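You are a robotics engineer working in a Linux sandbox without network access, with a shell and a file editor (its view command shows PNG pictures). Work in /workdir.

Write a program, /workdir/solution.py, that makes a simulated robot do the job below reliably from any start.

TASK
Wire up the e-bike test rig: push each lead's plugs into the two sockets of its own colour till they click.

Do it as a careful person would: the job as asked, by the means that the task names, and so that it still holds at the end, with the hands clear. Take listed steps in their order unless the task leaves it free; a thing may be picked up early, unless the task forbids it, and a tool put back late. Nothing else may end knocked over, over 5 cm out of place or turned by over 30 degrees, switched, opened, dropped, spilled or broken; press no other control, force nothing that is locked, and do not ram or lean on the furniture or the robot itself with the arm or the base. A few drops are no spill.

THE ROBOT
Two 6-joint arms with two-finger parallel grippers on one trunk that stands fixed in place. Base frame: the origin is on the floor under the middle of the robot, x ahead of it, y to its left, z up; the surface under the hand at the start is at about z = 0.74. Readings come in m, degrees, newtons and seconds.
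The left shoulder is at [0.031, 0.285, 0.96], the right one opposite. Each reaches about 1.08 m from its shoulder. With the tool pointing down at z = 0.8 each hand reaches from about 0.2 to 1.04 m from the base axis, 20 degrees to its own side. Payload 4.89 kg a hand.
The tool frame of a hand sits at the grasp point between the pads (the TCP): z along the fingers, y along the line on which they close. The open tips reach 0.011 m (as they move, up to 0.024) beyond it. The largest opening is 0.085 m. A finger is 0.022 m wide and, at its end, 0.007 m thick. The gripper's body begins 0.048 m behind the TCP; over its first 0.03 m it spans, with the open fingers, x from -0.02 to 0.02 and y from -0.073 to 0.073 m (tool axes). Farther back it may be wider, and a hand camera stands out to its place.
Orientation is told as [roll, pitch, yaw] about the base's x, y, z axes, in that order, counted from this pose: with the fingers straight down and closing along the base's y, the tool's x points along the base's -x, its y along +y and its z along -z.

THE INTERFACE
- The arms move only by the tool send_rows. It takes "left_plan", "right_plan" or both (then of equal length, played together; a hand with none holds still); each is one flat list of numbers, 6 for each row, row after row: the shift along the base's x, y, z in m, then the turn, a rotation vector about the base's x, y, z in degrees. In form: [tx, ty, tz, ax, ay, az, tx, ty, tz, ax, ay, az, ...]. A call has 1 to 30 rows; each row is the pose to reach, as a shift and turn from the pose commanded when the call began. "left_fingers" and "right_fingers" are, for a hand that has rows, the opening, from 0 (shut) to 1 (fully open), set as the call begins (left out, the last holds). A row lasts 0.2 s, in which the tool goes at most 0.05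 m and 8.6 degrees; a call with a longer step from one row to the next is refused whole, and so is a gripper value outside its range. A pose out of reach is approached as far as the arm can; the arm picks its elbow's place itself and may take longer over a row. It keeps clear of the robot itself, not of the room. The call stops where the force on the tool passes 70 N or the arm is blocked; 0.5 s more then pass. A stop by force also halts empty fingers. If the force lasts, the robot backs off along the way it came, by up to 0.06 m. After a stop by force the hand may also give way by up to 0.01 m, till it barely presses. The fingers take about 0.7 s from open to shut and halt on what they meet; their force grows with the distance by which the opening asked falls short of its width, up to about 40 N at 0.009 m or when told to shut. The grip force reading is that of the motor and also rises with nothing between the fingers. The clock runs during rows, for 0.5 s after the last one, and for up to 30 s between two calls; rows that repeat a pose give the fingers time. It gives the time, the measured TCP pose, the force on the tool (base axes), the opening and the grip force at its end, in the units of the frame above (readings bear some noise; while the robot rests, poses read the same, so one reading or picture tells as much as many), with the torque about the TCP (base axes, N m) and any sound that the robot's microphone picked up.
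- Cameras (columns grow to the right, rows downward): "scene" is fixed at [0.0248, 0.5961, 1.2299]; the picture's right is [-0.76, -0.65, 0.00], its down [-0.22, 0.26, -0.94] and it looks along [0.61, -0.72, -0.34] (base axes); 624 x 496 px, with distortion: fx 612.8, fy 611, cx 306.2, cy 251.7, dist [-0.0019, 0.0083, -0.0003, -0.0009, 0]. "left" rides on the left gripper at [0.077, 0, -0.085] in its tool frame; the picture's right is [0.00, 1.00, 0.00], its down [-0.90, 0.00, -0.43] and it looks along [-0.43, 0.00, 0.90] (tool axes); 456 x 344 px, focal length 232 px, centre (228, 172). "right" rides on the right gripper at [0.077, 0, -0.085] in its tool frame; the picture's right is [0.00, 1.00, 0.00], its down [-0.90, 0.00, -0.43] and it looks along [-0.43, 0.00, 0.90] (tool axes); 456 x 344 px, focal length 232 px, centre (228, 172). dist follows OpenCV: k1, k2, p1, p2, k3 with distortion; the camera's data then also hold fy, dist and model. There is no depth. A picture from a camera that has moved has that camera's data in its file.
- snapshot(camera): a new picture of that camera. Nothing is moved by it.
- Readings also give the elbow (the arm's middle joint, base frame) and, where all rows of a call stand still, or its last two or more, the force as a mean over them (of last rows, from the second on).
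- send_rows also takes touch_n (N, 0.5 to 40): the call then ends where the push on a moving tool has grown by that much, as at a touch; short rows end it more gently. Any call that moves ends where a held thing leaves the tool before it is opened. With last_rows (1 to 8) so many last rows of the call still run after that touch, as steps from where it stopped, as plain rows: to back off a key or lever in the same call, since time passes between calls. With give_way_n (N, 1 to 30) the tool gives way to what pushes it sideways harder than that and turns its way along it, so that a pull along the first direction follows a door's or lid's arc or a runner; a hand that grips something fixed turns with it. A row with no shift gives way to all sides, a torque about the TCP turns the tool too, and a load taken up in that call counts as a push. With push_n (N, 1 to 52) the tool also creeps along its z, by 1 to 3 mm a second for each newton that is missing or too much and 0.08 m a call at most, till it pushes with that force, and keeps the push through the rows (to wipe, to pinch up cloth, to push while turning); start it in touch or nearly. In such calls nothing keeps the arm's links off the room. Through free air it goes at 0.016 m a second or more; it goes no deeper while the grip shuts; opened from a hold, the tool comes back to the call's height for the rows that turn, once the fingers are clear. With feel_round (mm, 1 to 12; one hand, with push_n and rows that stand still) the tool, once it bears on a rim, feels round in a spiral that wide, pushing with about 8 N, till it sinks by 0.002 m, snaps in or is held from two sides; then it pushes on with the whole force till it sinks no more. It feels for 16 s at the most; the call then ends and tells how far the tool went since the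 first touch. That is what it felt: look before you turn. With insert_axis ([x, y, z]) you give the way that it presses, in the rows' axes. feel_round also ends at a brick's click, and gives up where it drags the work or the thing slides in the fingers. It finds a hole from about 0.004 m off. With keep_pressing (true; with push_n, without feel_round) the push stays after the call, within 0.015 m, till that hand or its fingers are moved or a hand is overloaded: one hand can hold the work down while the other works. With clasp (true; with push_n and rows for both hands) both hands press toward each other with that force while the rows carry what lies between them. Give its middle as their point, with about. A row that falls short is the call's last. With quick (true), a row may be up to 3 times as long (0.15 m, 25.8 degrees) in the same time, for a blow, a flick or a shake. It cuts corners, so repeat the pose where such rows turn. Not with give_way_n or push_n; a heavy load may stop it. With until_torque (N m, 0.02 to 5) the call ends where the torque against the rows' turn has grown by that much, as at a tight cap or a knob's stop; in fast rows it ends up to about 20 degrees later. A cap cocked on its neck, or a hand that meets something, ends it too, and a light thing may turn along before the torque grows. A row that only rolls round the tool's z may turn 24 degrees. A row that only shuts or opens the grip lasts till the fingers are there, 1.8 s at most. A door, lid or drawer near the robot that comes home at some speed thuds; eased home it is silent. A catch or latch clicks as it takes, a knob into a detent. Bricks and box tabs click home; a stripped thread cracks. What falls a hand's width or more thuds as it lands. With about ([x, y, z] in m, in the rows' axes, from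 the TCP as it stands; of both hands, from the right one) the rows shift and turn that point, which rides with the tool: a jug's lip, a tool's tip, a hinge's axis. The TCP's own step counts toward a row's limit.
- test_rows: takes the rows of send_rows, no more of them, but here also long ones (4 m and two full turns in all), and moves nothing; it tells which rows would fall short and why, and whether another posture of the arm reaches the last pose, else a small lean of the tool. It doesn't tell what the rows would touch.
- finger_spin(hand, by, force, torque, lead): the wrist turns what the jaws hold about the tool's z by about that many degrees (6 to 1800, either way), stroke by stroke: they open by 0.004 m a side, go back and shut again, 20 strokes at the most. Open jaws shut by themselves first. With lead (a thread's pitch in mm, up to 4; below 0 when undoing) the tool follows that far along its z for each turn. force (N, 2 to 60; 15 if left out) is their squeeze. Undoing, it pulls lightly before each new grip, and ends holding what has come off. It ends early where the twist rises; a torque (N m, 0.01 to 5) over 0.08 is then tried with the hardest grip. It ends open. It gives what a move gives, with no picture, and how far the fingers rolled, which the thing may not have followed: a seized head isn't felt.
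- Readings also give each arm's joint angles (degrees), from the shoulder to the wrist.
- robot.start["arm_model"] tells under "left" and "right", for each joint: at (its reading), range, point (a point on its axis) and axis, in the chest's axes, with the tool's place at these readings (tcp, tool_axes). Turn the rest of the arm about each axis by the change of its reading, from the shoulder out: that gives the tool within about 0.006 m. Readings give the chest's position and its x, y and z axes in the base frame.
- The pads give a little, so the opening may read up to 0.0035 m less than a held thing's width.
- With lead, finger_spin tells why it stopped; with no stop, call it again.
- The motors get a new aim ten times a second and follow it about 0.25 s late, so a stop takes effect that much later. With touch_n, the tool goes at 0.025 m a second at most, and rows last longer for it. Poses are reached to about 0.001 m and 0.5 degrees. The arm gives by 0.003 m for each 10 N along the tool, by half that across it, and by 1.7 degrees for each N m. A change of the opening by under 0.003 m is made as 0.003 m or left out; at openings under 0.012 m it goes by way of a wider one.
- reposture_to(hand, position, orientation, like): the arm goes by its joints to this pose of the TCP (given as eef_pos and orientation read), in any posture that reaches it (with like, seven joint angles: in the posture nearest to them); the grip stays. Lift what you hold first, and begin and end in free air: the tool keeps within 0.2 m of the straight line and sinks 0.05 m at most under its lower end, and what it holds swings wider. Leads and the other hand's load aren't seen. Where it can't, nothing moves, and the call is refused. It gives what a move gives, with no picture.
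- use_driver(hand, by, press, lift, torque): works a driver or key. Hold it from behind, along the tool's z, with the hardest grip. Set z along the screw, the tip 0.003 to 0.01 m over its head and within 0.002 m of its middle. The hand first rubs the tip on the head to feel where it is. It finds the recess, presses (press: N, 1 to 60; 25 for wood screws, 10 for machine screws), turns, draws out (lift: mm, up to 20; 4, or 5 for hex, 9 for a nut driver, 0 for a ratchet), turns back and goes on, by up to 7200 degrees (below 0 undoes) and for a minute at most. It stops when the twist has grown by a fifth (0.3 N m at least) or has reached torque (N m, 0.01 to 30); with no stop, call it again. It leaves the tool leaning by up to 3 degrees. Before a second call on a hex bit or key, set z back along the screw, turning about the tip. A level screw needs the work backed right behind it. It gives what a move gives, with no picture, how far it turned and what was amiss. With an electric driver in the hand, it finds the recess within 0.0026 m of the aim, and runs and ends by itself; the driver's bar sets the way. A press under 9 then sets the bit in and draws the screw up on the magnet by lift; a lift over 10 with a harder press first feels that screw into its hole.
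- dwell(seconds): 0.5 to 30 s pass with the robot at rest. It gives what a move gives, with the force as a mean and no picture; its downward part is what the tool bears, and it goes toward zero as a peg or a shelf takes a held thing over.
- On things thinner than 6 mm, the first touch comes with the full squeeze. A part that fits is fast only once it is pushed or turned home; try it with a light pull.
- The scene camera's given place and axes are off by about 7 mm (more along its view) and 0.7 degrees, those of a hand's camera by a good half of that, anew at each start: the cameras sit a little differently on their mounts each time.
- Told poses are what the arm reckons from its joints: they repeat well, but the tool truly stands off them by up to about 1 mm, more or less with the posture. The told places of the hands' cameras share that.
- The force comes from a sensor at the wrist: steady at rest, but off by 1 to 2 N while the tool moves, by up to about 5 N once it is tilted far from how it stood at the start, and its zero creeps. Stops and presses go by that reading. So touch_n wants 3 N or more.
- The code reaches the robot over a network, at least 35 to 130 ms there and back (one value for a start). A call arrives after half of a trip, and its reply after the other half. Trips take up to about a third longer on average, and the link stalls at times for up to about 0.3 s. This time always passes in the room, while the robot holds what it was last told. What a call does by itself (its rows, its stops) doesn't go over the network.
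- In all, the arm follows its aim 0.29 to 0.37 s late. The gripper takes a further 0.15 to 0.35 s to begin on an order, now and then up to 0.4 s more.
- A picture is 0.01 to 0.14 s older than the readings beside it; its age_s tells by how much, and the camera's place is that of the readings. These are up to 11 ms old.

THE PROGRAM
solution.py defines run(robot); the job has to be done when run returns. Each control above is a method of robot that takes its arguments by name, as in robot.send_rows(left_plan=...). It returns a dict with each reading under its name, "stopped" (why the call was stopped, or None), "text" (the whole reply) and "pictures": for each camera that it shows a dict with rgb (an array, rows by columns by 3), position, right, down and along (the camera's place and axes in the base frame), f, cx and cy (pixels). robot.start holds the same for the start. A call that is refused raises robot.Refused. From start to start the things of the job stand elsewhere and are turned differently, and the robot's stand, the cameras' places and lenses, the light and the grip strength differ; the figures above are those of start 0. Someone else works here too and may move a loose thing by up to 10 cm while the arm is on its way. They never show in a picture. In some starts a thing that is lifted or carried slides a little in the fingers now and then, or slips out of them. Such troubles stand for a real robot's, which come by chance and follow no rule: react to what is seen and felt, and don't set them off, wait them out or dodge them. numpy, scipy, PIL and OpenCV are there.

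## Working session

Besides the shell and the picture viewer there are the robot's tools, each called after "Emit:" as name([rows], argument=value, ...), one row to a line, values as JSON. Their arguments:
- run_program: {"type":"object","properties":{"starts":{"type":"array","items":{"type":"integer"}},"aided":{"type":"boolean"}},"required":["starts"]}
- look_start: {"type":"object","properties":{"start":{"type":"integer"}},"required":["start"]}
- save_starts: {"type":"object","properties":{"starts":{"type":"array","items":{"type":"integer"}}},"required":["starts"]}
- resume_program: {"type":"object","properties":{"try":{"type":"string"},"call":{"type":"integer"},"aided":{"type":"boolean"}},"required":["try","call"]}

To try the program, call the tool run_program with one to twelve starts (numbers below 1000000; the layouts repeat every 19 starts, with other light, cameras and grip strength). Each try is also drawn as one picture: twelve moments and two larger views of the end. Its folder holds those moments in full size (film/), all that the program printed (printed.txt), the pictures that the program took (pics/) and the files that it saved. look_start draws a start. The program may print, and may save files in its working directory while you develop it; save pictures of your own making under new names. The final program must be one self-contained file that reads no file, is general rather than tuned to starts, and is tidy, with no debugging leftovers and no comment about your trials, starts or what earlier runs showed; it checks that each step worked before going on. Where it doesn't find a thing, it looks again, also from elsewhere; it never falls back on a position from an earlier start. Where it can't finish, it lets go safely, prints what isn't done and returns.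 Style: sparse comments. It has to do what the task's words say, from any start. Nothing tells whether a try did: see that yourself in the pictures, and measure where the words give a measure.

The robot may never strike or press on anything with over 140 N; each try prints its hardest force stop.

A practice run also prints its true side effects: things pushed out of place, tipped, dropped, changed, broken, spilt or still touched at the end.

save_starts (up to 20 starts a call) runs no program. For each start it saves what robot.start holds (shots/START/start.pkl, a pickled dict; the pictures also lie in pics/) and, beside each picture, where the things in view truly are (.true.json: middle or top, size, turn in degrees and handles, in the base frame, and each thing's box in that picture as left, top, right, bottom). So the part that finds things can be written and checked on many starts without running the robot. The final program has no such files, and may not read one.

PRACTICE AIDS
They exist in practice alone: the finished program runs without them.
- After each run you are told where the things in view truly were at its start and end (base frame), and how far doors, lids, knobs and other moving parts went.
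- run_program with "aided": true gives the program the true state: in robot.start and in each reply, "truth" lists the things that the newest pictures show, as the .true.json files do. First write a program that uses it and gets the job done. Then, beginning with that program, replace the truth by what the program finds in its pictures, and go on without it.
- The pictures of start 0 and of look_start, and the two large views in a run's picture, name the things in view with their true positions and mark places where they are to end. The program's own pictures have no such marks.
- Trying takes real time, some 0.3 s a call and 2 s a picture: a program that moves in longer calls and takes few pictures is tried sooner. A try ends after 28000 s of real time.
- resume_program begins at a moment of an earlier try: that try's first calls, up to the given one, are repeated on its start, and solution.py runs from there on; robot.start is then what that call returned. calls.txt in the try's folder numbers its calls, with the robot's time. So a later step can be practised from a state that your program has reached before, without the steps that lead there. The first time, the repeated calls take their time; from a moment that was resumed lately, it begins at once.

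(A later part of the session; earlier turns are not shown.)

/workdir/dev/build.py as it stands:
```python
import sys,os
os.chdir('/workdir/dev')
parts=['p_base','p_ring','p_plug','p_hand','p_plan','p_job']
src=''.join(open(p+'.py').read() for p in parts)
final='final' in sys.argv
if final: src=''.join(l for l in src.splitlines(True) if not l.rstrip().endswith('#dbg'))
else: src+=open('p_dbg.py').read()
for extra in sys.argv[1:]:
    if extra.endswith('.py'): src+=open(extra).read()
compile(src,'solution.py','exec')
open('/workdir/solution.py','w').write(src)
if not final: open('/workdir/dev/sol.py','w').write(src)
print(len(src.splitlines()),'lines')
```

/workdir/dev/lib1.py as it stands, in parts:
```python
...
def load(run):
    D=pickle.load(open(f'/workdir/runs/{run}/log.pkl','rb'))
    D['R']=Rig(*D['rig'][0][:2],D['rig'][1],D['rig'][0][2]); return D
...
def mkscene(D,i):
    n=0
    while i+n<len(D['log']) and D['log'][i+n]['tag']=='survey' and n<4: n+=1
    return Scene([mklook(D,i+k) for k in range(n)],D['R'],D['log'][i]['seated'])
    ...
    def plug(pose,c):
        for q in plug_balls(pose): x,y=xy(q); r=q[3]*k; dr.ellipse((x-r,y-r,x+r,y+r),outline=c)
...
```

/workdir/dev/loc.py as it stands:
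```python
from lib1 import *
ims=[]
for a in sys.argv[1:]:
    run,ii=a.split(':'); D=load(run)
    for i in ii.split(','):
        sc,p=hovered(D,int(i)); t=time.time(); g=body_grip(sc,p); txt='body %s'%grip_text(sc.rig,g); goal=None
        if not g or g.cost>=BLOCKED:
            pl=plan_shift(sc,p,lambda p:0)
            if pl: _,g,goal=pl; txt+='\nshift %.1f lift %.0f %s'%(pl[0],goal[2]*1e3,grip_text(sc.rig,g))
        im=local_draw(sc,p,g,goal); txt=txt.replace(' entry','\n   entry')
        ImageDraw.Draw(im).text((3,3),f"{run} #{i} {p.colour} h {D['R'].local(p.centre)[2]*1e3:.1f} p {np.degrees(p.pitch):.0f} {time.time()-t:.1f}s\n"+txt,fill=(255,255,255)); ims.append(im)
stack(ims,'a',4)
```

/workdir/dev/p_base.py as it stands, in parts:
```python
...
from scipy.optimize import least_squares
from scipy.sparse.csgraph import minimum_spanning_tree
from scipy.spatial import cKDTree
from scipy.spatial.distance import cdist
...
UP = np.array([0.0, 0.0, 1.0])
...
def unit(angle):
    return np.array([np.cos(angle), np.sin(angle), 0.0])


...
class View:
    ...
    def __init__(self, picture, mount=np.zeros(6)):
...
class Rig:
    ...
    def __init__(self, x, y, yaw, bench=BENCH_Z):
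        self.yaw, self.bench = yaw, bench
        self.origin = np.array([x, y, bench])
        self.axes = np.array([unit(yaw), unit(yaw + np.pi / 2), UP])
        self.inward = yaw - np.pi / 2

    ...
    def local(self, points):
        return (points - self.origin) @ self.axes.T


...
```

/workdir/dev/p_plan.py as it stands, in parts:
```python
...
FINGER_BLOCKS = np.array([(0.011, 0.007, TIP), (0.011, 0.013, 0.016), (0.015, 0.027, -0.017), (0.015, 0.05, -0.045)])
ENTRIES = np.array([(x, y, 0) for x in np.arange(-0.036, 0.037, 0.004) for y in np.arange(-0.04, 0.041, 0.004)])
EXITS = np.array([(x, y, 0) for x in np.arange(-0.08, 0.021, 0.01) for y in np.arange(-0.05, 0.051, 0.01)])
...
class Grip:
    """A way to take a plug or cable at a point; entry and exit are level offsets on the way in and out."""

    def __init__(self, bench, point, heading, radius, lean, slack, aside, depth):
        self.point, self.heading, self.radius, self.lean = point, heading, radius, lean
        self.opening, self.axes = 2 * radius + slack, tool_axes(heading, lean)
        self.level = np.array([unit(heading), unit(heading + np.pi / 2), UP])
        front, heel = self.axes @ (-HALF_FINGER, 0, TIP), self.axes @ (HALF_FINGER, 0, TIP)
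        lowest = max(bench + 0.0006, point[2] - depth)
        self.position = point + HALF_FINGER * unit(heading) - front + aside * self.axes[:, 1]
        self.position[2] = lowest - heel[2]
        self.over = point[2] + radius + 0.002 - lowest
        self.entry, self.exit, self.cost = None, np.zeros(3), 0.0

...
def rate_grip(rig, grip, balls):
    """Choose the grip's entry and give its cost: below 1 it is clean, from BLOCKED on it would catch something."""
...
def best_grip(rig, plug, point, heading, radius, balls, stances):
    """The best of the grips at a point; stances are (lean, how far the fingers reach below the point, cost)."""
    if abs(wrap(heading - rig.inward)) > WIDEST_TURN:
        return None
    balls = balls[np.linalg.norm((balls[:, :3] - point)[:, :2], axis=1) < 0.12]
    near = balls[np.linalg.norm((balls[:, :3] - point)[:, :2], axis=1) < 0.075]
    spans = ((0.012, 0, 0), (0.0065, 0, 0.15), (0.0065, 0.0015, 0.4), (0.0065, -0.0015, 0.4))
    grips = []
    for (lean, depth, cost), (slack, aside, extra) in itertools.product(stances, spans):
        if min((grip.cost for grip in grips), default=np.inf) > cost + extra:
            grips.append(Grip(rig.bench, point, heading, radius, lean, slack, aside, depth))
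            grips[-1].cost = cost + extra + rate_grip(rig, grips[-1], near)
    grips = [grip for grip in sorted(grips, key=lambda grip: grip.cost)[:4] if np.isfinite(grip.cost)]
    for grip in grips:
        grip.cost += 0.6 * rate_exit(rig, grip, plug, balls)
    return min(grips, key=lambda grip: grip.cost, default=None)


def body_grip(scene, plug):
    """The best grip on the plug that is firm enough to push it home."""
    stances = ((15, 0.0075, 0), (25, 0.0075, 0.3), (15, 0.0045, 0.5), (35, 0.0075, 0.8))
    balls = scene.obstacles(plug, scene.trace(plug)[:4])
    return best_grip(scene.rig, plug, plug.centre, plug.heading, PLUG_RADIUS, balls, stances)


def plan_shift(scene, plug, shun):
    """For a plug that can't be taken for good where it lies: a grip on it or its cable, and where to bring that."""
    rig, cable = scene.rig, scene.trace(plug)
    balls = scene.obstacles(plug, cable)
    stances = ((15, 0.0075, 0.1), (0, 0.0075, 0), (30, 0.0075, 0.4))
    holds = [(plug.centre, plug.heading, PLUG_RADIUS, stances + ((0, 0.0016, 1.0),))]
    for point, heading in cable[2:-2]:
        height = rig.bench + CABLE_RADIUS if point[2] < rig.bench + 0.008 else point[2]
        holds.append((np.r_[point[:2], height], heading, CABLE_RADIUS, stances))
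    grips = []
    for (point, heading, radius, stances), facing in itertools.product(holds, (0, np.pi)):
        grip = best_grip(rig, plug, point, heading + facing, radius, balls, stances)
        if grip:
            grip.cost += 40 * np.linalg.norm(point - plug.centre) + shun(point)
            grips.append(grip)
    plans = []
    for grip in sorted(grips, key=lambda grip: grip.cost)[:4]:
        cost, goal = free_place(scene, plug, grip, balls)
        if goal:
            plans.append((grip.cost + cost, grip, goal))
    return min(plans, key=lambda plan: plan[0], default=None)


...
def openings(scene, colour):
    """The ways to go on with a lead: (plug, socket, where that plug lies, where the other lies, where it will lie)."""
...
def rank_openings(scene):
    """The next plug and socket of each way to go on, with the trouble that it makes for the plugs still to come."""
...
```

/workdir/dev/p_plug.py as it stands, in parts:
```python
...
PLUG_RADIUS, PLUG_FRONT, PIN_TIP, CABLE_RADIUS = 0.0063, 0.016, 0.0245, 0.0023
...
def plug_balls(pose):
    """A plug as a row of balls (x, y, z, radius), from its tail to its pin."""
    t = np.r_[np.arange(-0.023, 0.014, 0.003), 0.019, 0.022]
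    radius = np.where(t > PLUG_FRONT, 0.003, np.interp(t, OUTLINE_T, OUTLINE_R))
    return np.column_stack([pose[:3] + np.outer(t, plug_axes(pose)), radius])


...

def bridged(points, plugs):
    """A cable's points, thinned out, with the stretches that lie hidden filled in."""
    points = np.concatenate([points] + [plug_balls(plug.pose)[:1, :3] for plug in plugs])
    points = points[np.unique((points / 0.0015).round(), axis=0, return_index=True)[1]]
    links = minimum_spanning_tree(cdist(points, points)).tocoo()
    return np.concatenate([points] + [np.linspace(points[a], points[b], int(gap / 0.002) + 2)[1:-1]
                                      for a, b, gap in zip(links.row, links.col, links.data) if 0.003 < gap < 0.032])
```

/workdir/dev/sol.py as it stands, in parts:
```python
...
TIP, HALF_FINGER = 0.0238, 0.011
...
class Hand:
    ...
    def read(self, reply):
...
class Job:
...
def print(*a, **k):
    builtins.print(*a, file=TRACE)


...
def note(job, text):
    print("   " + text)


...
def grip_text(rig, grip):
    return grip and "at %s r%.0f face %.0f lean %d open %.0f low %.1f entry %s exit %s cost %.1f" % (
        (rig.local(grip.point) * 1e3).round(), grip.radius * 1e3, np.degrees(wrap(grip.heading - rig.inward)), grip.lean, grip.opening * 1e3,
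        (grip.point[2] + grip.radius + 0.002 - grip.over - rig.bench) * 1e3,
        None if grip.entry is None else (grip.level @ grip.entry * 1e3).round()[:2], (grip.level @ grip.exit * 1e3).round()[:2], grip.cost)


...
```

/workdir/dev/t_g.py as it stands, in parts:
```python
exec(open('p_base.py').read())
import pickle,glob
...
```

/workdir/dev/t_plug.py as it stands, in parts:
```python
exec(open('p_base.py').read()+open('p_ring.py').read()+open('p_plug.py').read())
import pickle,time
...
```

View /workdir/view/a.png

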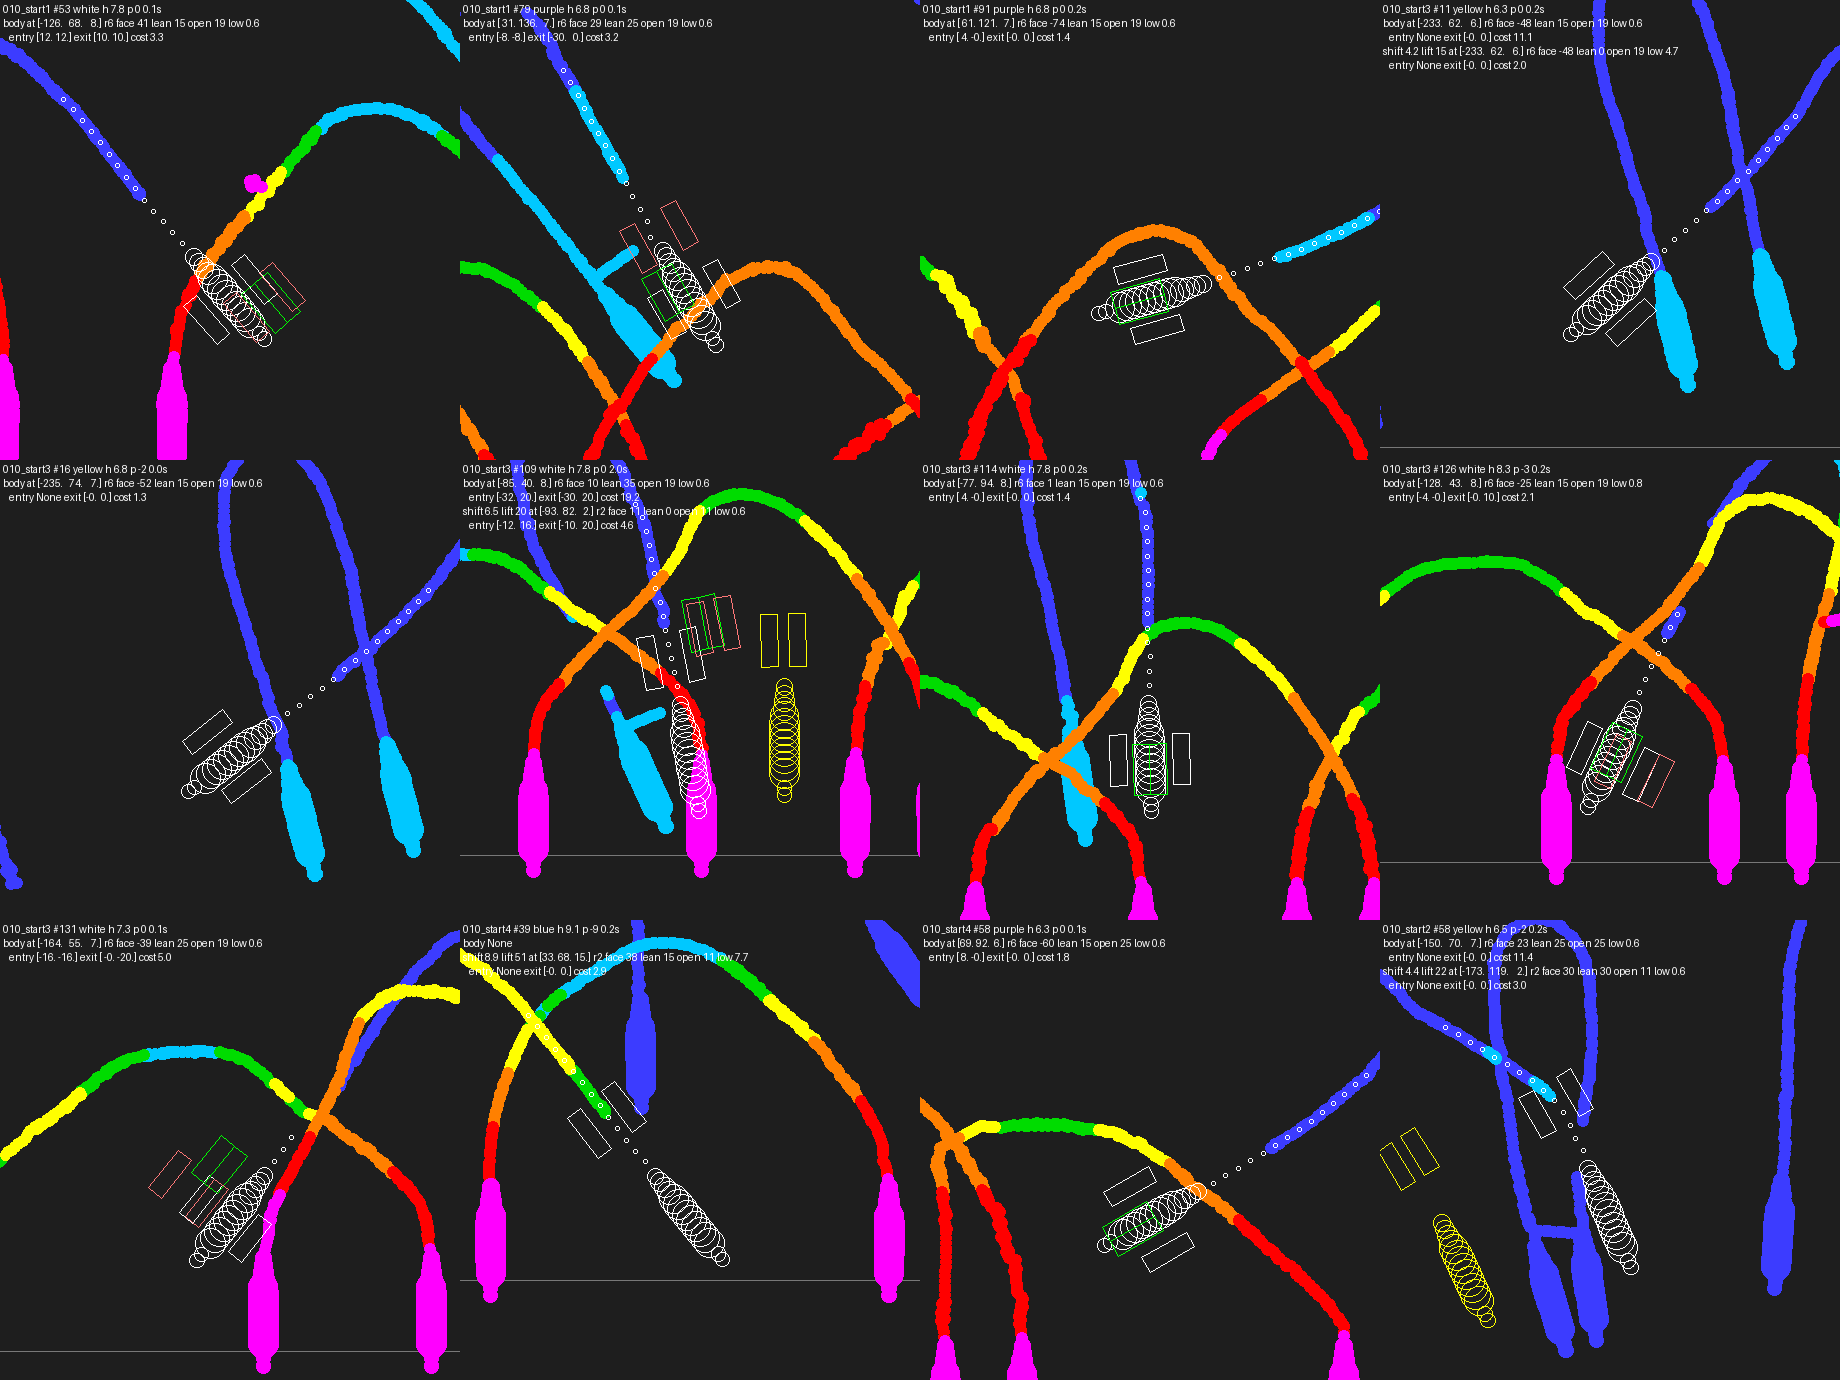

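```bash
cd /workdir/dev; python - <<'E'
s=open('p_plug.py').read()
a=s.index("def bridged")
s=s[:a]+'''def thinned(points):
    return points[np.unique((points / 0.0015).round(), axis=0, return_index=True)[1]]


def bridged(points, plugs):
    """A cable's points, with the hidden stretches filled in between ends that face each other."""
    points = thinned(points)
    near = cdist(points[:, :2], points[:, :2]) < 0.008
    ways = (points - near @ points / near.sum(1, keepdims=True))[:, :2]
    last = np.linalg.norm(ways, axis=1) > 0.0028
    ends = np.concatenate([points[last]] + [plug_balls(plug.pose)[:1, :3] for plug in plugs])
    ways = np.concatenate([ways[last]] + [-unit(plug.heading)[None, :2] for plug in plugs])
    spans = (ends - ends[:, None])[..., :2]
    gaps = cdist(ends, ends)
    facing = np.einsum("abk,ak->ab", spans, ways) > 0.75 * gaps * np.linalg.norm(ways, axis=1, keepdims=True)
    links = np.argwhere(np.triu(facing & facing.T & (gaps < 0.045)))
    return thinned(np.concatenate([points] + [np.linspace(ends[a], ends[b], 24) for a, b in links]))
'''
open('p_plug.py','w').write(s)
s=open('p_base.py').read()
s=s.replace("from scipy.sparse.csgraph import minimum_spanning_tree\n","")
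open('p_base.py','w').write(s)
s=open('p_plan.py').read()
s=s.replace('''    def __init__(self, bench, point, heading, radius, lean, slack, aside, depth):
        self.point, self.heading, self.radius, self.lean = point, heading, radius, lean
''','''    def __init__(self, bench, point, heading, radius, stance, slack, aside):
        lean, depth, back, self.cost = stance
        self.point, self.heading, self.radius, self.lean = point, heading, radius, lean
''')
s=s.replace("point + HALF_FINGER * unit(heading) - front","point + (HALF_FINGER - back) * unit(heading) - front")
s=s.replace("self.entry, self.exit, self.cost = None, np.zeros(3), 0.0","self.entry, self.exit = None, np.zeros(3)")
s=s.replace('''    """The best of the grips at a point; stances are (lean, how far the fingers reach below the point, cost)."""
''','''    """The best of the grips at a point, over the stances and over wide and narrow openings."""
''')
s=s.replace('''    for (lean, depth, cost), (slack, aside, extra) in itertools.product(stances, spans):
        if min((grip.cost for grip in grips), default=np.inf) > cost + extra:
            grips.append(Grip(rig.bench, point, heading, radius, lean, slack, aside, depth))
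            grips[-1].cost = cost + extra + rate_grip(rig, grips[-1], near)
''','''    for stance, (slack, aside, cost) in itertools.product(stances, spans):
        grip = Grip(rig.bench, point, heading, radius, stance, slack, aside)
        if all(other.cost > grip.cost + cost for other in grips):
            grip.cost += cost + rate_grip(rig, grip, near)
            grips.append(grip)
''')
s=s.replace('''    stances = ((15, 0.0075, 0), (25, 0.0075, 0.3), (15, 0.0045, 0.5), (35, 0.0075, 0.8))
''','')
s=s.replace("PLUG_RADIUS, balls, stances)\n\n\ndef plan_shift","PLUG_RADIUS, balls, FIRM_STANCES)\n\n\ndef plan_shift")
s=s.replace('''    stances = ((15, 0.0075, 0.1), (0, 0.0075, 0), (30, 0.0075, 0.4))
    holds = [(plug.centre, plug.heading, PLUG_RADIUS, stances + ((0, 0.0016, 1.0),))]
''','''    holds = [(plug.centre, plug.heading, PLUG_RADIUS, LIGHT_STANCES + [PINCH])]
''')
s=s.replace("heading, CABLE_RADIUS, stances))","heading, CABLE_RADIUS, LIGHT_STANCES))")
s=s.replace('''ENTRIES = ''','''# Stances of the fingers: lean, how far they reach below the point, how far back they stand, and a cost.
FIRM_STANCES = [(15, 0.0075, 0, 0), (25, 0.0075, 0, 0.3), (15, 0.0045, 0, 0.5), (15, 0.0075, 0.004, 0.6),
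                (35, 0.0075, 0, 0.8), (25, 0.0075, 0.004, 1.2)]
LIGHT_STANCES = [(0, 0.0075, 0, 0), (15, 0.0075, 0, 0.1), (30, 0.0075, 0, 0.4)]
PINCH = (0, 0.0016, 0, 1.0)
ENTRIES = ''')
open('p_plan.py','w').write(s)
E
cat > inj.py <<'E'


INJECT = {0.22: (0.0025, 0), -0.15: (0, 0.003), 0.15: (-0.002, -0.002)}
_socket_pose = Job.socket_pose


def socket_pose(job, s, held, lean):
    mouth, axes = _socket_pose(job, s, held, lean)
    ds, dh = INJECT.pop(s, (0, 0))
    if ds or dh: note(job, "INJECT %s %s" % (ds, dh))
    return mouth + ds * job.rig.axes[0] + dh * UP, axes


Job.socket_pose = socket_pose
E
python build.py; python loc.py 010_start1:53,79 010_start3:109,126,131 010_start4:39 010_start2:58,127; cat > t_plan.py <<'E'
from lib1 import *
for a in sys.argv[1:]:
  run,ii=a.split(':'); D=load(run); rig=D['R']
  for i in ii.split(','):
    sc=mkscene(D,int(i)); print('--',run,i); t=time.time()
    opts=[]
    for tr,p,s in rank_openings(sc):
        g=body_grip(sc,p); opts.append((tr+0.6*min(g.cost if g else 8,8),p,s,g,tr))
    for c,p,s,g,tr in sorted(opts,key=lambda o:o[0])[:4]: print(p.colour,rig.local(p.centre),round(p.score,2),s,round(tr,1),grip_text(rig,g))
    print(time.time()-t)
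E
python t_plan.py 010_start2:0,14 010_start3:0 010_start4:0
```

```text
1343 lines
-- 010_start2 0
red [0.267 0.046 0.006] 0.9 0.29 8.9 at [267.  46.   6.] r6 face -23 lean 15 open 25 low 0.6 entry None exit [-0.  0.] cost 0.0
white [-0.199  0.033  0.008] 0.99 -0.22 8.9 at [-199.   33.    8.] r6 face 12 lean 15 open 25 low 0.6 entry None exit [-0.  0.] cost 0.0
white [-0.158  0.042  0.008] 0.97 -0.048 9.1 at [-158.   42.    8.] r6 face 12 lean 15 open 25 low 0.6 entry None exit [-0.  0.] cost 0.0
red [0.228 0.063 0.006] 0.93 0.08 9.2 at [228.  63.   6.] r6 face -24 lean 15 open 25 low 0.6 entry None exit [-0.  0.] cost 0.0
0.0588831901550293
-- 010_start2 14
white [-0.2    0.033  0.007] 0.99 -0.22 8.8 at [-200.   33.    7.] r6 face 11 lean 15 open 25 low 0.6 entry None exit [-0.  0.] cost 0.0
purple [0.152 0.025 0.006] 0.9 0.22 8.8 at [152.  25.   6.] r6 face 3 lean 15 open 25 low 0.6 entry None exit [-0.  0.] cost 0.0
white [-0.158  0.041  0.007] 0.97 -0.048 9.0 at [-158.   41.    7.] r6 face 12 lean 15 open 25 low 0.6 entry None exit [-0.  0.] cost 0.0
blue [0.002 0.06  0.006] 0.96 -0.15 10.6 at [ 2. 60.  6.] r6 face -17 lean 15 open 25 low 0.6 entry None exit [-0.  0.] cost 0.0
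0.06642580032348633
-- 010_start3 0
green [-0.014  0.034  0.007] 0.85 0.15 6.2 at [-14.  34.   7.] r6 face 11 lean 15 open 25 low 0.6 entry None exit [-0.  0.] cost 0.0
white [-0.205  0.048  0.008] 0.96 -0.22 6.2 at [-205.   48.    8.] r6 face 13 lean 15 open 25 low 0.6 entry None exit [-0.  0.] cost 0.0
white [-0.164  0.058  0.008] 0.89 -0.048 6.5 at [-164.   58.    8.] r6 face 14 lean 15 open 25 low 0.6 entry None exit [-0.  0.] cost 0.0
yellow [-0.287  0.033  0.007] 0.83 -0.29 6.8 at [-287.   33.    7.] r6 face 25 lean 15 open 25 low 0.6 entry None exit [-0.  0.] cost 0.0
0.05070090293884277
-- 010_start4 0
blue [0.043 0.053 0.006] 0.85 -0.15 7.0 at [43. 53.  6.] r6 face -29 lean 15 open 25 low 0.6 entry None exit [-0.  0.] cost 0.0
white [-0.191  0.097  0.006] 0.85 -0.22 7.5 at [-191.   97.    6.] r6 face 15 lean 15 open 25 low 0.6 entry None exit [-0.  0.] cost 0.0
white [-0.15   0.107  0.006] 0.86 -0.048 7.7 at [-150.  107.    6.] r6 face 15 lean 15 open 25 low 0.6 entry None exit [-0.  0.] cost 0.0
green [-0.06   0.076  0.007] 0.82 0.15 9.2 at [-60.  76.   7.] r6 face 23 lean 15 open 25 low 0.6 entry None exit [-0.  0.] cost 0.0
0.06804203987121582
```

View /workdir/view/a.png

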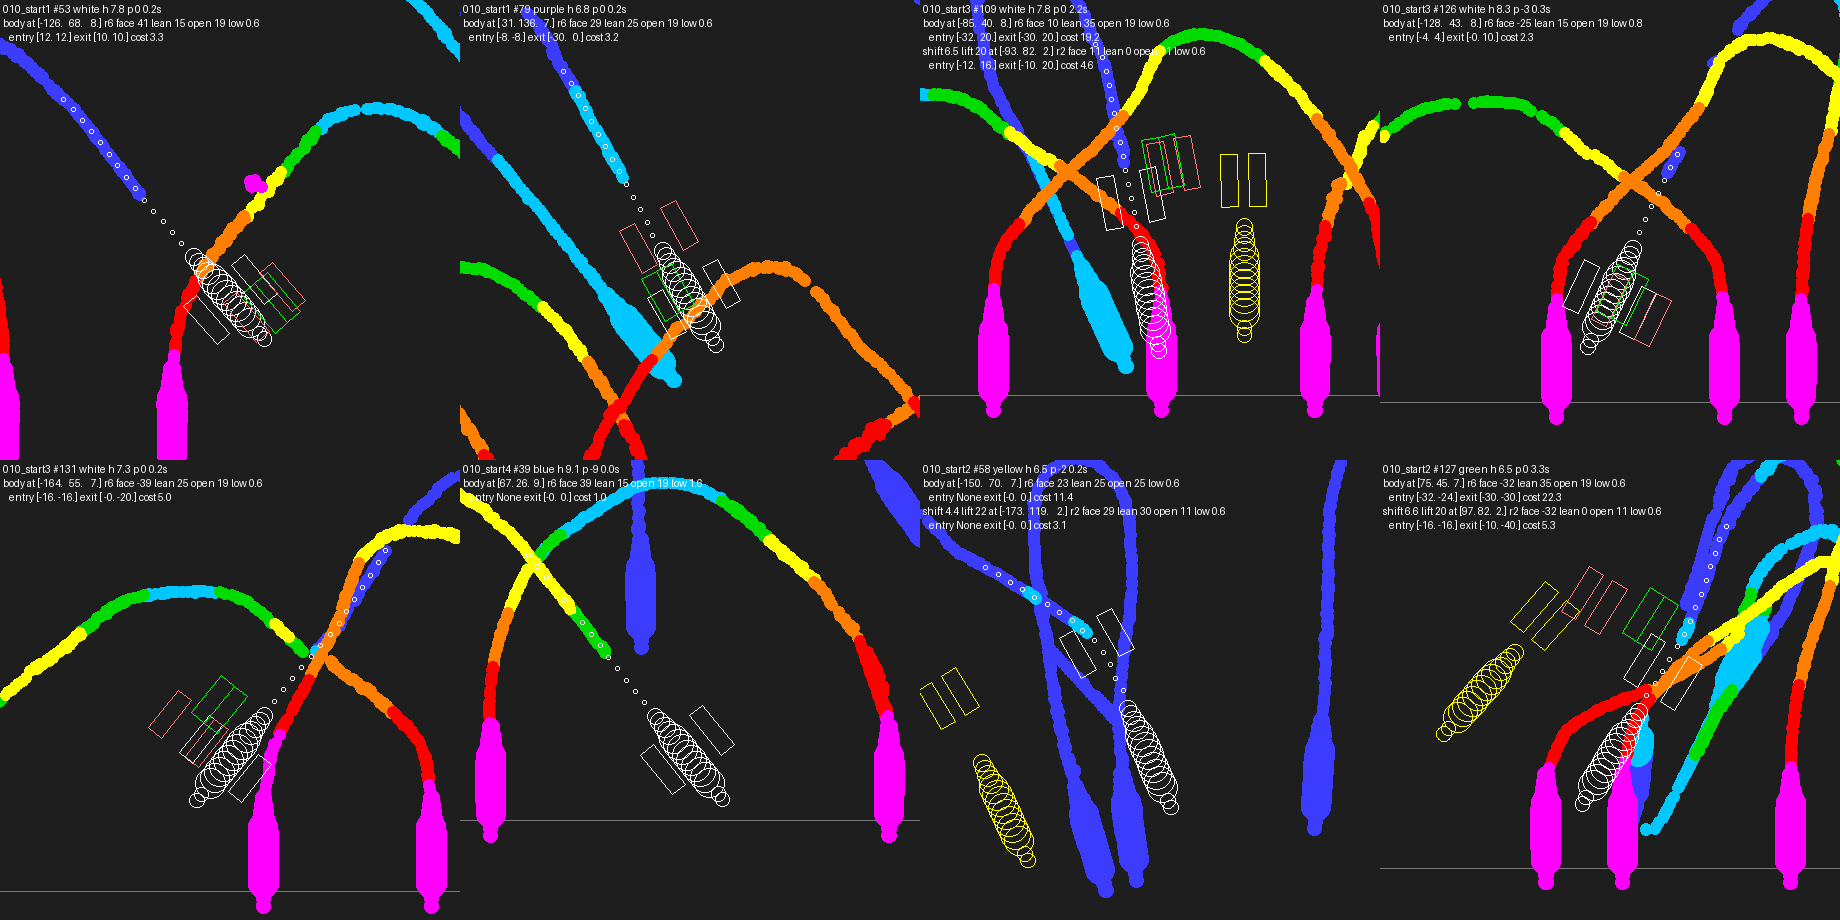

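```bash
cd /workdir/dev; python - <<'E'
s=open('p_plug.py').read()
s=s.replace('''    links = np.argwhere(np.triu(facing & facing.T & (gaps < 0.045)))
    return thinned(np.concatenate([points] + [np.linspace(ends[a], ends[b], 24) for a, b in links]))
''','''    gaps = np.where(facing & facing.T, gaps, np.inf)
    links = [np.linspace(end, ends[row.argmin()], 24) for end, row in zip(ends, gaps) if row.min() < 0.045]
    return thinned(np.concatenate([points] + links))
''').replace("> 0.75 * gaps","> 0.8 * gaps")
open('p_plug.py','w').write(s)
E
python build.py; python loc.py 010_start2:58; python - <<'E'
from lib1 import *
print(bridged(np.empty((0,3)),[]).shape)
E
python build.py inj.py
```

```text
1344 lines
(0, 3)
1358 lines
```

Emit:
run_program(starts=[2,4,5,6], aided=true)

```text
start 2: the program ran to its end; ended at 527 s after 304 calls; force stops 0; side effects: none; picture: runs/013_start2/film.png
truly, at the start (base frame, m): red lead middle [0.865, 0.087, 0.743]; red plug middle [0.846, -0.009, 0.746], turned 156.0 degrees; red plug middle [0.808, 0.008, 0.746], turned 156.0 degrees; purple lead middle [0.706, 0.066, 0.743]; purple plug middle [0.732, -0.028, 0.746], turned -177.0 degrees; purple plug middle [0.69, -0.029, 0.746], turned -177.0 degrees; green lead middle [0.528, 0.101, 0.743]; green plug middle [0.542, 0.005, 0.746], turned 176.0 degrees; green plug middle [0.5, 0.008, 0.746], turned 176.0 degrees; blue lead middle [0.63, 0.09, 0.743]; blue plug middle [0.623, -0.007, 0.746], turned 163.0 degrees; blue plug middle [0.582, 0.005, 0.746], turned 163.0 degrees; white lead middle [0.39, 0.076, 0.743]; white plug middle [0.422, -0.013, 0.746], turned -168.0 degrees; white plug middle [0.381, -0.022, 0.746], turned -168.0 degrees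; yellow lead middle [0.304, 0.18, 0.743]
truly, at the end (base frame, m): red lead middle [0.759, 0.036, 0.769]; red plug middle [0.87, -0.039, 0.78], turned -179.0 degrees; red plug middle [0.66, -0.039, 0.78], turned -180.0 degrees; purple lead middle [0.723, 0.04, 0.763]; purple plug middle [0.8, -0.039, 0.78], turned 180.0 degrees; purple plug middle [0.628, -0.039, 0.78], turned 179.0 degrees; green lead middle [0.644, 0.046, 0.769]; green plug middle [0.73, -0.039, 0.78], turned -180.0 degrees; green plug middle [0.564, -0.038, 0.779], turned 180.0 degrees; blue lead middle [0.519, 0.046, 0.763]; blue plug middle [0.596, -0.039, 0.78], turned -180.0 degrees; blue plug middle [0.431, -0.038, 0.78], turned 177.0 degrees; white lead middle [0.444, 0.044, 0.762]; white plug middle [0.531, -0.038, 0.78], turned -177.0 degrees; white plug middle [0.36, -0.039, 0.78], turned 179.0 degrees; yellow lead middle [0.395, 0.037, 0.771]
#72 call 304 t527 real 1314 seated 12
All twelve plugs are in.

start 4: the program ran to its end; ended at 802 s after 477 calls; force stops 0; side effects: none; picture: runs/013_start4/film.png
truly, at the start (base frame, m): red lead middle [0.827, 0.069, 0.743]; red plug middle [0.889, -0.006, 0.746], turned -153.0 degrees; red plug middle [0.852, -0.025, 0.746], turned -153.0 degrees; purple lead middle [0.704, 0.175, 0.743]; purple plug middle [0.741, 0.082, 0.746], turned -172.0 degrees; purple plug middle [0.683, 0.079, 0.747], turned -179.0 degrees; green lead middle [0.465, 0.1, 0.743]; green plug middle [0.521, 0.021, 0.746], turned -157.0 degrees; green plug middle [0.482, 0.004, 0.746], turned -157.0 degrees; blue lead middle [0.688, 0.071, 0.743]; blue plug middle [0.659, -0.022, 0.746], turned 150.0 degrees; blue plug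 middle [0.623, -0.001, 0.746], turned 150.0 degrees; white lead middle [0.387, 0.14, 0.743]; white plug middle [0.43, 0.053, 0.746], turned -166.0 degrees; white plug middle [0.39, 0.043, 0.746], turned -166.0 degrees; yellow lead middle [0.295, 0.139, 0.743]
truly, at the end (base frame, m): red lead middle [0.766, 0.037, 0.771]; red plug middle [0.87, -0.039, 0.78], turned 180.0 degrees; red plug middle [0.66, -0.039, 0.78], turned 180.0 degrees; purple lead middle [0.713, 0.044, 0.764]; purple plug middle [0.8, -0.039, 0.78], turned -180.0 degrees; purple plug middle [0.628, -0.039, 0.78], turned -180.0 degrees; green lead middle [0.645, 0.045, 0.767]; green plug middle [0.73, -0.039, 0.78], turned -180.0 degrees; green plug middle [0.564, -0.039, 0.78], turned 180.0 degrees; blue lead middle [0.515, 0.045, 0.763]; blue plug middle [0.596, -0.039, 0.78], turned 180.0 degrees; blue plug middle [0.43, -0.039, 0.78], turned 180.0 degrees; white lead middle [0.454, 0.038, 0.76]; white plug middle [0.532, -0.039, 0.779], turned 180.0 degrees; white plug middle [0.36, -0.039, 0.78], turned -180.0 degrees; yellow lead middle [0.395, 0.037, 0.77]
#95 call 477 t802 real 1942 seated 12
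All twelve plugs are in.

start 5: the program ran to its end; ended at 526 s after 302 calls; force stops 0; side effects: none; picture: runs/013_start5/film.png
truly, at the start (base frame, m): red lead middle [0.85, 0.177, 0.743]; red plug middle [0.873, 0.082, 0.746], turned -179.0 degrees; red plug middle [0.831, 0.081, 0.746], turned -179.0 degrees; purple lead middle [0.801, 0.072, 0.743]; purple plug middle [0.816, -0.026, 0.746], turned 170.0 degrees; purple plug middle [0.774, -0.018, 0.746], turned 170.0 degrees; green lead middle [0.501, 0.118, 0.743]; green plug middle [0.518, 0.023, 0.746], turned 178.0 degrees; green plug middle [0.476, 0.024, 0.746], turned 178.0 degrees; blue lead middle [0.677, 0.077, 0.743]; blue plug middle [0.644, -0.015, 0.746], turned 148.0 degrees; blue plug middle [0.609, 0.008, 0.746], turned 148.0 degrees; white lead middle [0.43, 0.087, 0.743]; white plug middle [0.444, -0.009, 0.746], turned 176.0 degrees; white plug middle [0.402, -0.007, 0.746], turned 176.0 degrees; yellow lead middle [0.275, 0.081, 0.743]
truly, at the end (base frame, m): red lead middle [0.765, 0.037, 0.771]; red plug middle [0.87, -0.038, 0.78], turned -179.0 degrees; red plug middle [0.66, -0.038, 0.78], turned -180.0 degrees; purple lead middle [0.705, 0.042, 0.767]; purple plug middle [0.8, -0.038, 0.781], turned 180.0 degrees; purple plug middle [0.628, -0.038, 0.78], turned 179.0 degrees; green lead middle [0.642, 0.045, 0.765]; green plug middle [0.73, -0.038, 0.78], turned -179.0 degrees; green plug middle [0.564, -0.038, 0.78], turned 180.0 degrees; blue lead middle [0.519, 0.046, 0.77]; blue plug middle [0.596, -0.038, 0.78], turned -180.0 degrees; blue plug middle [0.43, -0.038, 0.78], turned 180.0 degrees; white lead middle [0.437, 0.04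, 0.765]; white plug middle [0.532, -0.039, 0.78], turned -180.0 degrees; white plug middle [0.36, -0.039, 0.78], turned 180.0 degrees; yellow lead middle [0.401, 0.036, 0.77]
#72 call 302 t526 real 1336 seated 12
All twelve plugs are in.

start 6: the program ran to its end; ended at 956 s after 511 calls; force stops 0; side effects: none; picture: runs/013_start6/film.png
truly, at the start (base frame, m): red lead middle [0.806, 0.309, 0.743]; red plug middle [0.864, 0.231, 0.746], turned -156.0 degrees; red plug middle [0.825, 0.214, 0.746], turned -156.0 degrees; purple lead middle [0.704, 0.201, 0.743]; purple plug middle [0.797, 0.171, 0.746], turned -121.0 degrees; purple plug middle [0.775, 0.135, 0.746], turned -121.0 degrees; green lead middle [0.555, 0.076, 0.743]; green plug middle [0.638, 0.026, 0.746], turned -133.0 degrees; green plug middle [0.61, -0.005, 0.746], turned -133.0 degrees; blue lead middle [0.627, 0.175, 0.743]; blue plug middle [0.711, 0.126, 0.746], turned -132.0 degrees; blue plug middle [0.683, 0.095, 0.746], turned -132.0 degrees; white lead middle [0.428, -0.023, 0.746]; white plug middle [0.527, -0.021, 0.747], turned -102.0 degrees; white plug middle [0.513, -0.072, 0.747], turned -106.0 degrees; yellow lead middle [0.464, -0.066, 0.743]
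truly, at the end (base frame, m): red lead middle [0.763, 0.179, 0.773]; red plug middle [0.89, 0.199, 0.78], turned -135.0 degrees; red plug middle [0.742, 0.051, 0.78], turned -136.0 degrees; purple lead middle [0.722, 0.146, 0.76]; purple plug middle [0.841, 0.149, 0.78], turned -135.0 degrees; purple plug middle [0.719, 0.028, 0.779], turned -135.0 degrees; green lead middle [0.666, 0.091, 0.772]; green plug middle [0.791, 0.1, 0.78], turned -135.0 degrees; green plug middle [0.674, -0.017, 0.78], turned -135.0 degrees; blue lead middle [0.577, 0.007, 0.769]; blue plug middle [0.696, 0.005, 0.78], turned -135.0 degrees; blue plug middle [0.579, -0.112, 0.78], turned -136.0 degrees; white lead middle [0.532, -0.042, 0.765]; white plug middle [0.651, -0.04, 0.78], turned -135.0 degrees; white plug middle [0.529, -0.162, 0.78], turned -135.0 degrees; yellow lead middle [0.501, -0.084, 0.769]
#106 call 511 t956 real 2467 seated 12
All twelve plugs are in.
```

```bash
cd /workdir/runs; for s in 2 5; do echo == $s; grep -A4 "INJECT" 013_start$s/trace.txt | cut -c1-420; grep "!!\|shift\|entry \[\|MISS\|LOST\|GONE\|failed\|not taken" 013_start$s/trace.txt | cut -c1-200; done; ls 013_start2 013_start2/film
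```

```text
== 2
   INJECT 0 0.003
   pre held [ 0.2  0.  21.1] true [-0.   0.8 21.4] tilt 90
   push | 20.2 15N  | 19.2 21N  | 15.5 19N snap | 15.4 28N 
#30 call 145 t245 real 601 seated 5
   blu(3,64,8 45/-5 0.97) to 16 [p13 p8 b0 g17 g18 y8 y9] err [-2.   0.3  0.9]
--
   INJECT 0.0025 0
   pre held [-0.6 -0.  20.4] true [ 0.1  1.3 20.8] tilt 90
   push | 19.7 14N  | 15.8 12N snap | 15.4 17N 
#54 call 232 t403 real 988 seated 9
   pur(115,24,7 -21/1 0.92) to 48 [p-1 g19 g8] err [-0.8 -1.4  2.1]
--
   INJECT -0.002 -0.002
   pre held [-0.5 -0.  20.9] true [-0.6  1.3 21.5] tilt 91
   push | 20.5 14N  | 16.4 13N snap | 16.3 19N 
#66 call 279 t488 real 1220 seated 11
   gre(-41,78,10 -49/-13 0.95) to -16 [g-6] err [-0.5 -0.8  0.6]
   body grip at [-182.  117.    7.] r6 face 66 lean 15 open 25 low 0.6 entry [-8.  4.] exit [-20.  10.] cost 1.9
   body grip at [-38.  60.   6.] r6 face -4 lean 15 open 25 low 0.6 entry [-12.   4.] exit [-0. 10.] cost 2.6
== 5
   INJECT -0.002 -0.002
   pre held [-0.1 -0.  21. ] true [-0.4  0.9 22.2] tilt 92
   push | 21.2 17N  | 18.7 18N  | 16.4 20N snap | 16.2 27N 
#6 call 47 t76 real 191 seated 1
   gre(-8,93,6 -62/0 0.94) to -16 [r16 r8 p6 p11 b14 b15 g-4 w5 w6 y4 y5] err [ 0.  -0.3  0.8]
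--
   INJECT 0 0.003
   pre held [-0.5  0.  20.6] true [-0.5  0.  21. ] tilt 90
   push | 18.2 10N  | 15.8 11N snap | 15.8 22N 
#42 call 178 t313 real 784 seated 7
   blu(36,48,10 26/-11 0.98) to 16 [r13 r4 p5 p10 b-7] err [-1.4  0.3  1. ]
--
   INJECT 0.0025 0
   pre held [-0.4 -0.  21. ] true [-1.   0.9 21.8] tilt 90
   push | 20.4 15N  | 16.7 14N snap | 16.6 20N 
#60 call 250 t432 real 1101 seated 10
   red(293,137,6 1/0 0.98) to 290 [r1 r0] err [-0.9 -0.   0.3]
   body grip at [172.  68.   7.] r6 face 42 lean 15 open 19 low 0.6 entry [-0. -0.] exit [-0.  0.] cost 1.5
   body grip at [205.  57.   7.] r6 face -33 lean 25 open 25 low 0.6 entry [-24.  12.] exit [-30.  30.] cost 4.1
013_start2:
calls.txt
film
film.png
log.pkl
pics
printed.txt
solution.py
trace.txt

013_start2/film:
00_0s.png
01_24s.png
02_55s.png
03_79s.png
04_109s.png
05_137s.png
06_178s.png
07_236s.png
08_295s.png
09_350s.png
10_436s.png
11_527s.png
```

```bash
cd /workdir/runs; cut -c1-230 013_start6/trace.txt | grep -v "entry None exit \[-\?0. *-\?0.\] cost 0.[0-4]\|short -\?0.. width 12" 
```

```text
rig [ 0.696 -0.017  0.74 ] 45.0 mount [0.293 0.239 5.206 6.135 6.826 5.041]
#0 call 22 t28 real 58 seated 0
   pur(204,62,6 14/0 0.96) to 220 [r13 r15 p13 p13 b18 b20 g18 g13 w14 w13 y13 y13] err [-0.4  1.5 -0.1]
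   INJECT 0.0025 0
   pre held [-0.8 -0.  21.2] true [-2.3 -0.4 21.2] tilt 90
   push | 20.5 19N  | 16.2 14N snap | 16.0 22N 
#6 call 43 t66 real 154 seated 1
   pur(158,37,7 -18/0 0.95) to 48 [r17 r15 p5 b18 b20 g20 g19 w14 w14 y13 y13] err [ 0.6  0.5 -0.9]
   short -0.0 width 13.3
   pre held [-1.   0.  21.2] true [-1.8 -0.8 21.1] tilt 90
   push | 19.4 15N  | 15.5 12N snap | 15.4 22N 
#12 call 64 t108 real 252 seated 2
   yel(-268,62,6 -34/-1 0.94) to -290 [r13 r15 b23 b21 g17 g13 w13 w13 y12 y13]
   push | 20.7 19N  | 16.9 15N snap | 16.2 25N 
#18 call 87 t146 real 371 seated 3
   yel(-236,30,8 10/0 0.92) to -80 [r14 r16 b23 b22 g18 g13 w13 w13 y5]
   short -0.6 width 13.3
   push | 19.3 17N  | 17.5 18N snap | 17.3 27N 
#24 call 110 t191 real 487 seated 4
   gre(-10,73,7 2/-1 0.94) to 150 [r13 r15 b23 b21 g17 g12 w13 w14] err [0.5 1.8 0.1]
   INJECT -0.002 -0.002
   pre held [ 0.1  0.  21.3] true [-2.5 -0.6 21.2] tilt 91
   push | 17.2 10N snap | 16.6 18N 
#30 call 133 t235 real 607 seated 5
   gre(-4,75,6 -52/-1 0.95) to -16 [r13 r15 b21 b18 g4 w12 w17] err [ 1.5  0.9 -0.4]
   pre held [-0.2 -0.  21.4] true [-1.4 -0.4 20.7] tilt 90
   push | 20.8 20N  | 17.3 18N snap | 15.9 24N 
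#36 call 157 t276 real 698 seated 6
   whi(-170,92,8 29/0 0.93) to -220 [r13 r14 b18 b25 w12 w17] err [-0.8  1.7  1.1]
   pre held [-1.1  0.  19.9] true [-2.6 -0.6 20.7] tilt 90
   push | 20.7 19N  | 16.6 15N snap | 16.1 24N 
#42 call 179 t315 real 791 seated 7
   whi(-109,101,7 58/0 0.88) to -48 [r12 r13 b17 b24 w4] err [-0.5  0.9 -0.4]
   body grip at [-109.  101.    7.] r6 face 58 lean 15 open 19 low 0.6 entry [8. 8.] exit [-0. 10.] cost 2.4
   pre held [-0.7  0.  20.6] true [-1.9 -0.5 21.2] tilt 90
   push | 20.3 20N  | 16.0 19N snap | 15.8 29N 
#48 call 206 t364 real 924 seated 8
   red(255,72,6 -21/0 0.94) to 80 [r8 r10 b10 b16] err [ 0.8  0.9 -0.6]
   pre held [ 0.1  0.  21.8] true [-1.2  0.1 20.8] tilt 90
   push | 17.9 10N  | 15.7 12N snap | 15.5 22N 
#54 call 228 t406 real 1021 seated 9
   red(229,75,6 53/-1 0.98) to 290 [r4 b19 b20] err [-0.7  1.4 -1.4]
   body grip at [229.  75.   6.] r6 face 53 lean 15 open 19 low 0.6 entry [8. 8.] exit [-0. 10.] cost 2.8
   short 0.2 width 13.3
   pre held [-0.1 -0.  21.6] true [-1.9  0.  20.6] tilt 91
   push | 19.6 15N  | 16.5 15N snap | 15.5 19N 
#60 call 252 t450 real 1142 seated 10
   blu(70,90,7 2/0 0.98) to -150 [b10 b21] err [0.1 2.1 0.1]
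   body grip at [70. 90.  7.] r6 face 2 lean 15 open 19 low 0.6 entry [-16. -16.] exit [-20. -20.] cost 4.2
   INJECT 0 0.003
   !! t476 touch F [5.1, 1.1, -1.4]
   bring failed at [-0.044  0.084  0.089] w 12.2
#66 call 274 t499 real 1303 seated 10
   blu(48,109,6 4/0 0.97) to -150 [b12 b26] err [-0.1  2.  -0.1]
   body grip at [ 48. 109.   6.] r6 face 4 lean 15 open 25 low 0.6 entry [ 4. -0.] exit [-0.  0.] cost 1.5
   !! t525 touch F [4.7, 1.5, -1.1]
   bring failed at [-0.048  0.082  0.086] w 12.2
   !! t538 touch F [2.9, -1.2, 0.1]
   !! t543 touch F [4.0, -1.9, -0.8]
#72 call 301 t558 real 1495 seated 10
   blu(47,109,6 6/0 0.99) to -150 [b14 b26] err [ 0.3  0.8 -0.1]
   !! t579 touch F [4.2, 0.9, -1.3]
   bring failed at [-0.044  0.084  0.087] w 12.2
   !! t591 touch F [1.3, -0.5, 0.1]
   !! t596 touch F [3.4, -1.3, -0.7]
#78 call 325 t611 real 1678 seated 10
   blu(45,110,6 7/0 0.99) to -150 [b17 b27] err [ 0.2  0.8 -0.4]
   body grip at [ 45. 110.   6.] r6 face 7 lean 15 open 19 low 1.6 entry None exit [-0.  0.] cost 0.9
   !! t632 touch F [5.1, 0.5, -1.4]
   bring failed at [-0.044  0.085  0.086] w 12.2
   !! t644 touch F [4.0, -0.5, -0.3]
   !! t650 touch F [3.5, -1.2, -0.4]
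#84 call 349 t665 real 1851 seated 10
   blu(42,112,6 9/-1 0.98) to -150 [b20 b28] err [ 0.7  1.2 -0.1]
   shift cost 4.8 to [-0.025  0.174  0.026] turn -29 lift 20 grip at [ 35. 153.   2.] r2 face 9 lean 15 open 17 low 0.6 entry None exit [-60. -30.] cost 2.8
   short 0.2 width 3.7
#90 call 370 t703 real 1913 seated 10
   blu(-41,129,6 -15/0 0.99) to -150 [b11 b13] err [-0.2  0.8 -0.4]
   pre held [ 0.1  0.  21.2] true [-1.6 -0.2 21.2] tilt 90
   push | 19.7 18N  | 16.6 16N snap | 15.5 22N 
#96 call 394 t746 real 2009 seated 11
   blu(12,129,7 76/-1 0.98) to 16 [b5] err [-1.7  0.7 -0.6]
   body grip at [ 12. 129.   7.] r6 face 76 lean 15 open 25 low 0.6 entry [-20.  16.] exit [-10.  30.] cost 3.5
   short -0.2 width 13.3
   pre held [-0.7 -0.  20.6] true [-3.  -0.1 20.4] tilt 91
   push | 17.6 8N snap | 16.4 13N 
#102 call 420 t794 real 2163 seated 12
   again -290 width 12.2
   push | 19.2 17N  | 19.1 24N 
   again -220 width 12.9
   push | 19.9 16N  | 19.7 26N 
   again -80 width 12.9
   push | 19.4 16N  | 19.2 23N  | 18.8 34N 
   again -48 width 12.2
   push | 20.1 16N  | 19.8 26N 
   again -16 width 12.9
   push | 19.7 14N  | 19.4 24N 
   again 48 width 13.3
   push | 19.9 13N  | 19.7 23N  | 18.8 30N 
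   again 80 width 12.2
   push | 20.0 17N  | 19.8 24N 
   again 150 width 12.9
   push | 19.0 12N  | 18.9 19N  | 18.6 30N 
   again 220 width 12.2
   push | 20.7 15N  | 20.4 26N 
   again 290 width 12.9
   push | 20.7 16N  | 20.5 26N 
#106 call 511 t956 real 2467 seated 12
All twelve plugs are in.
```

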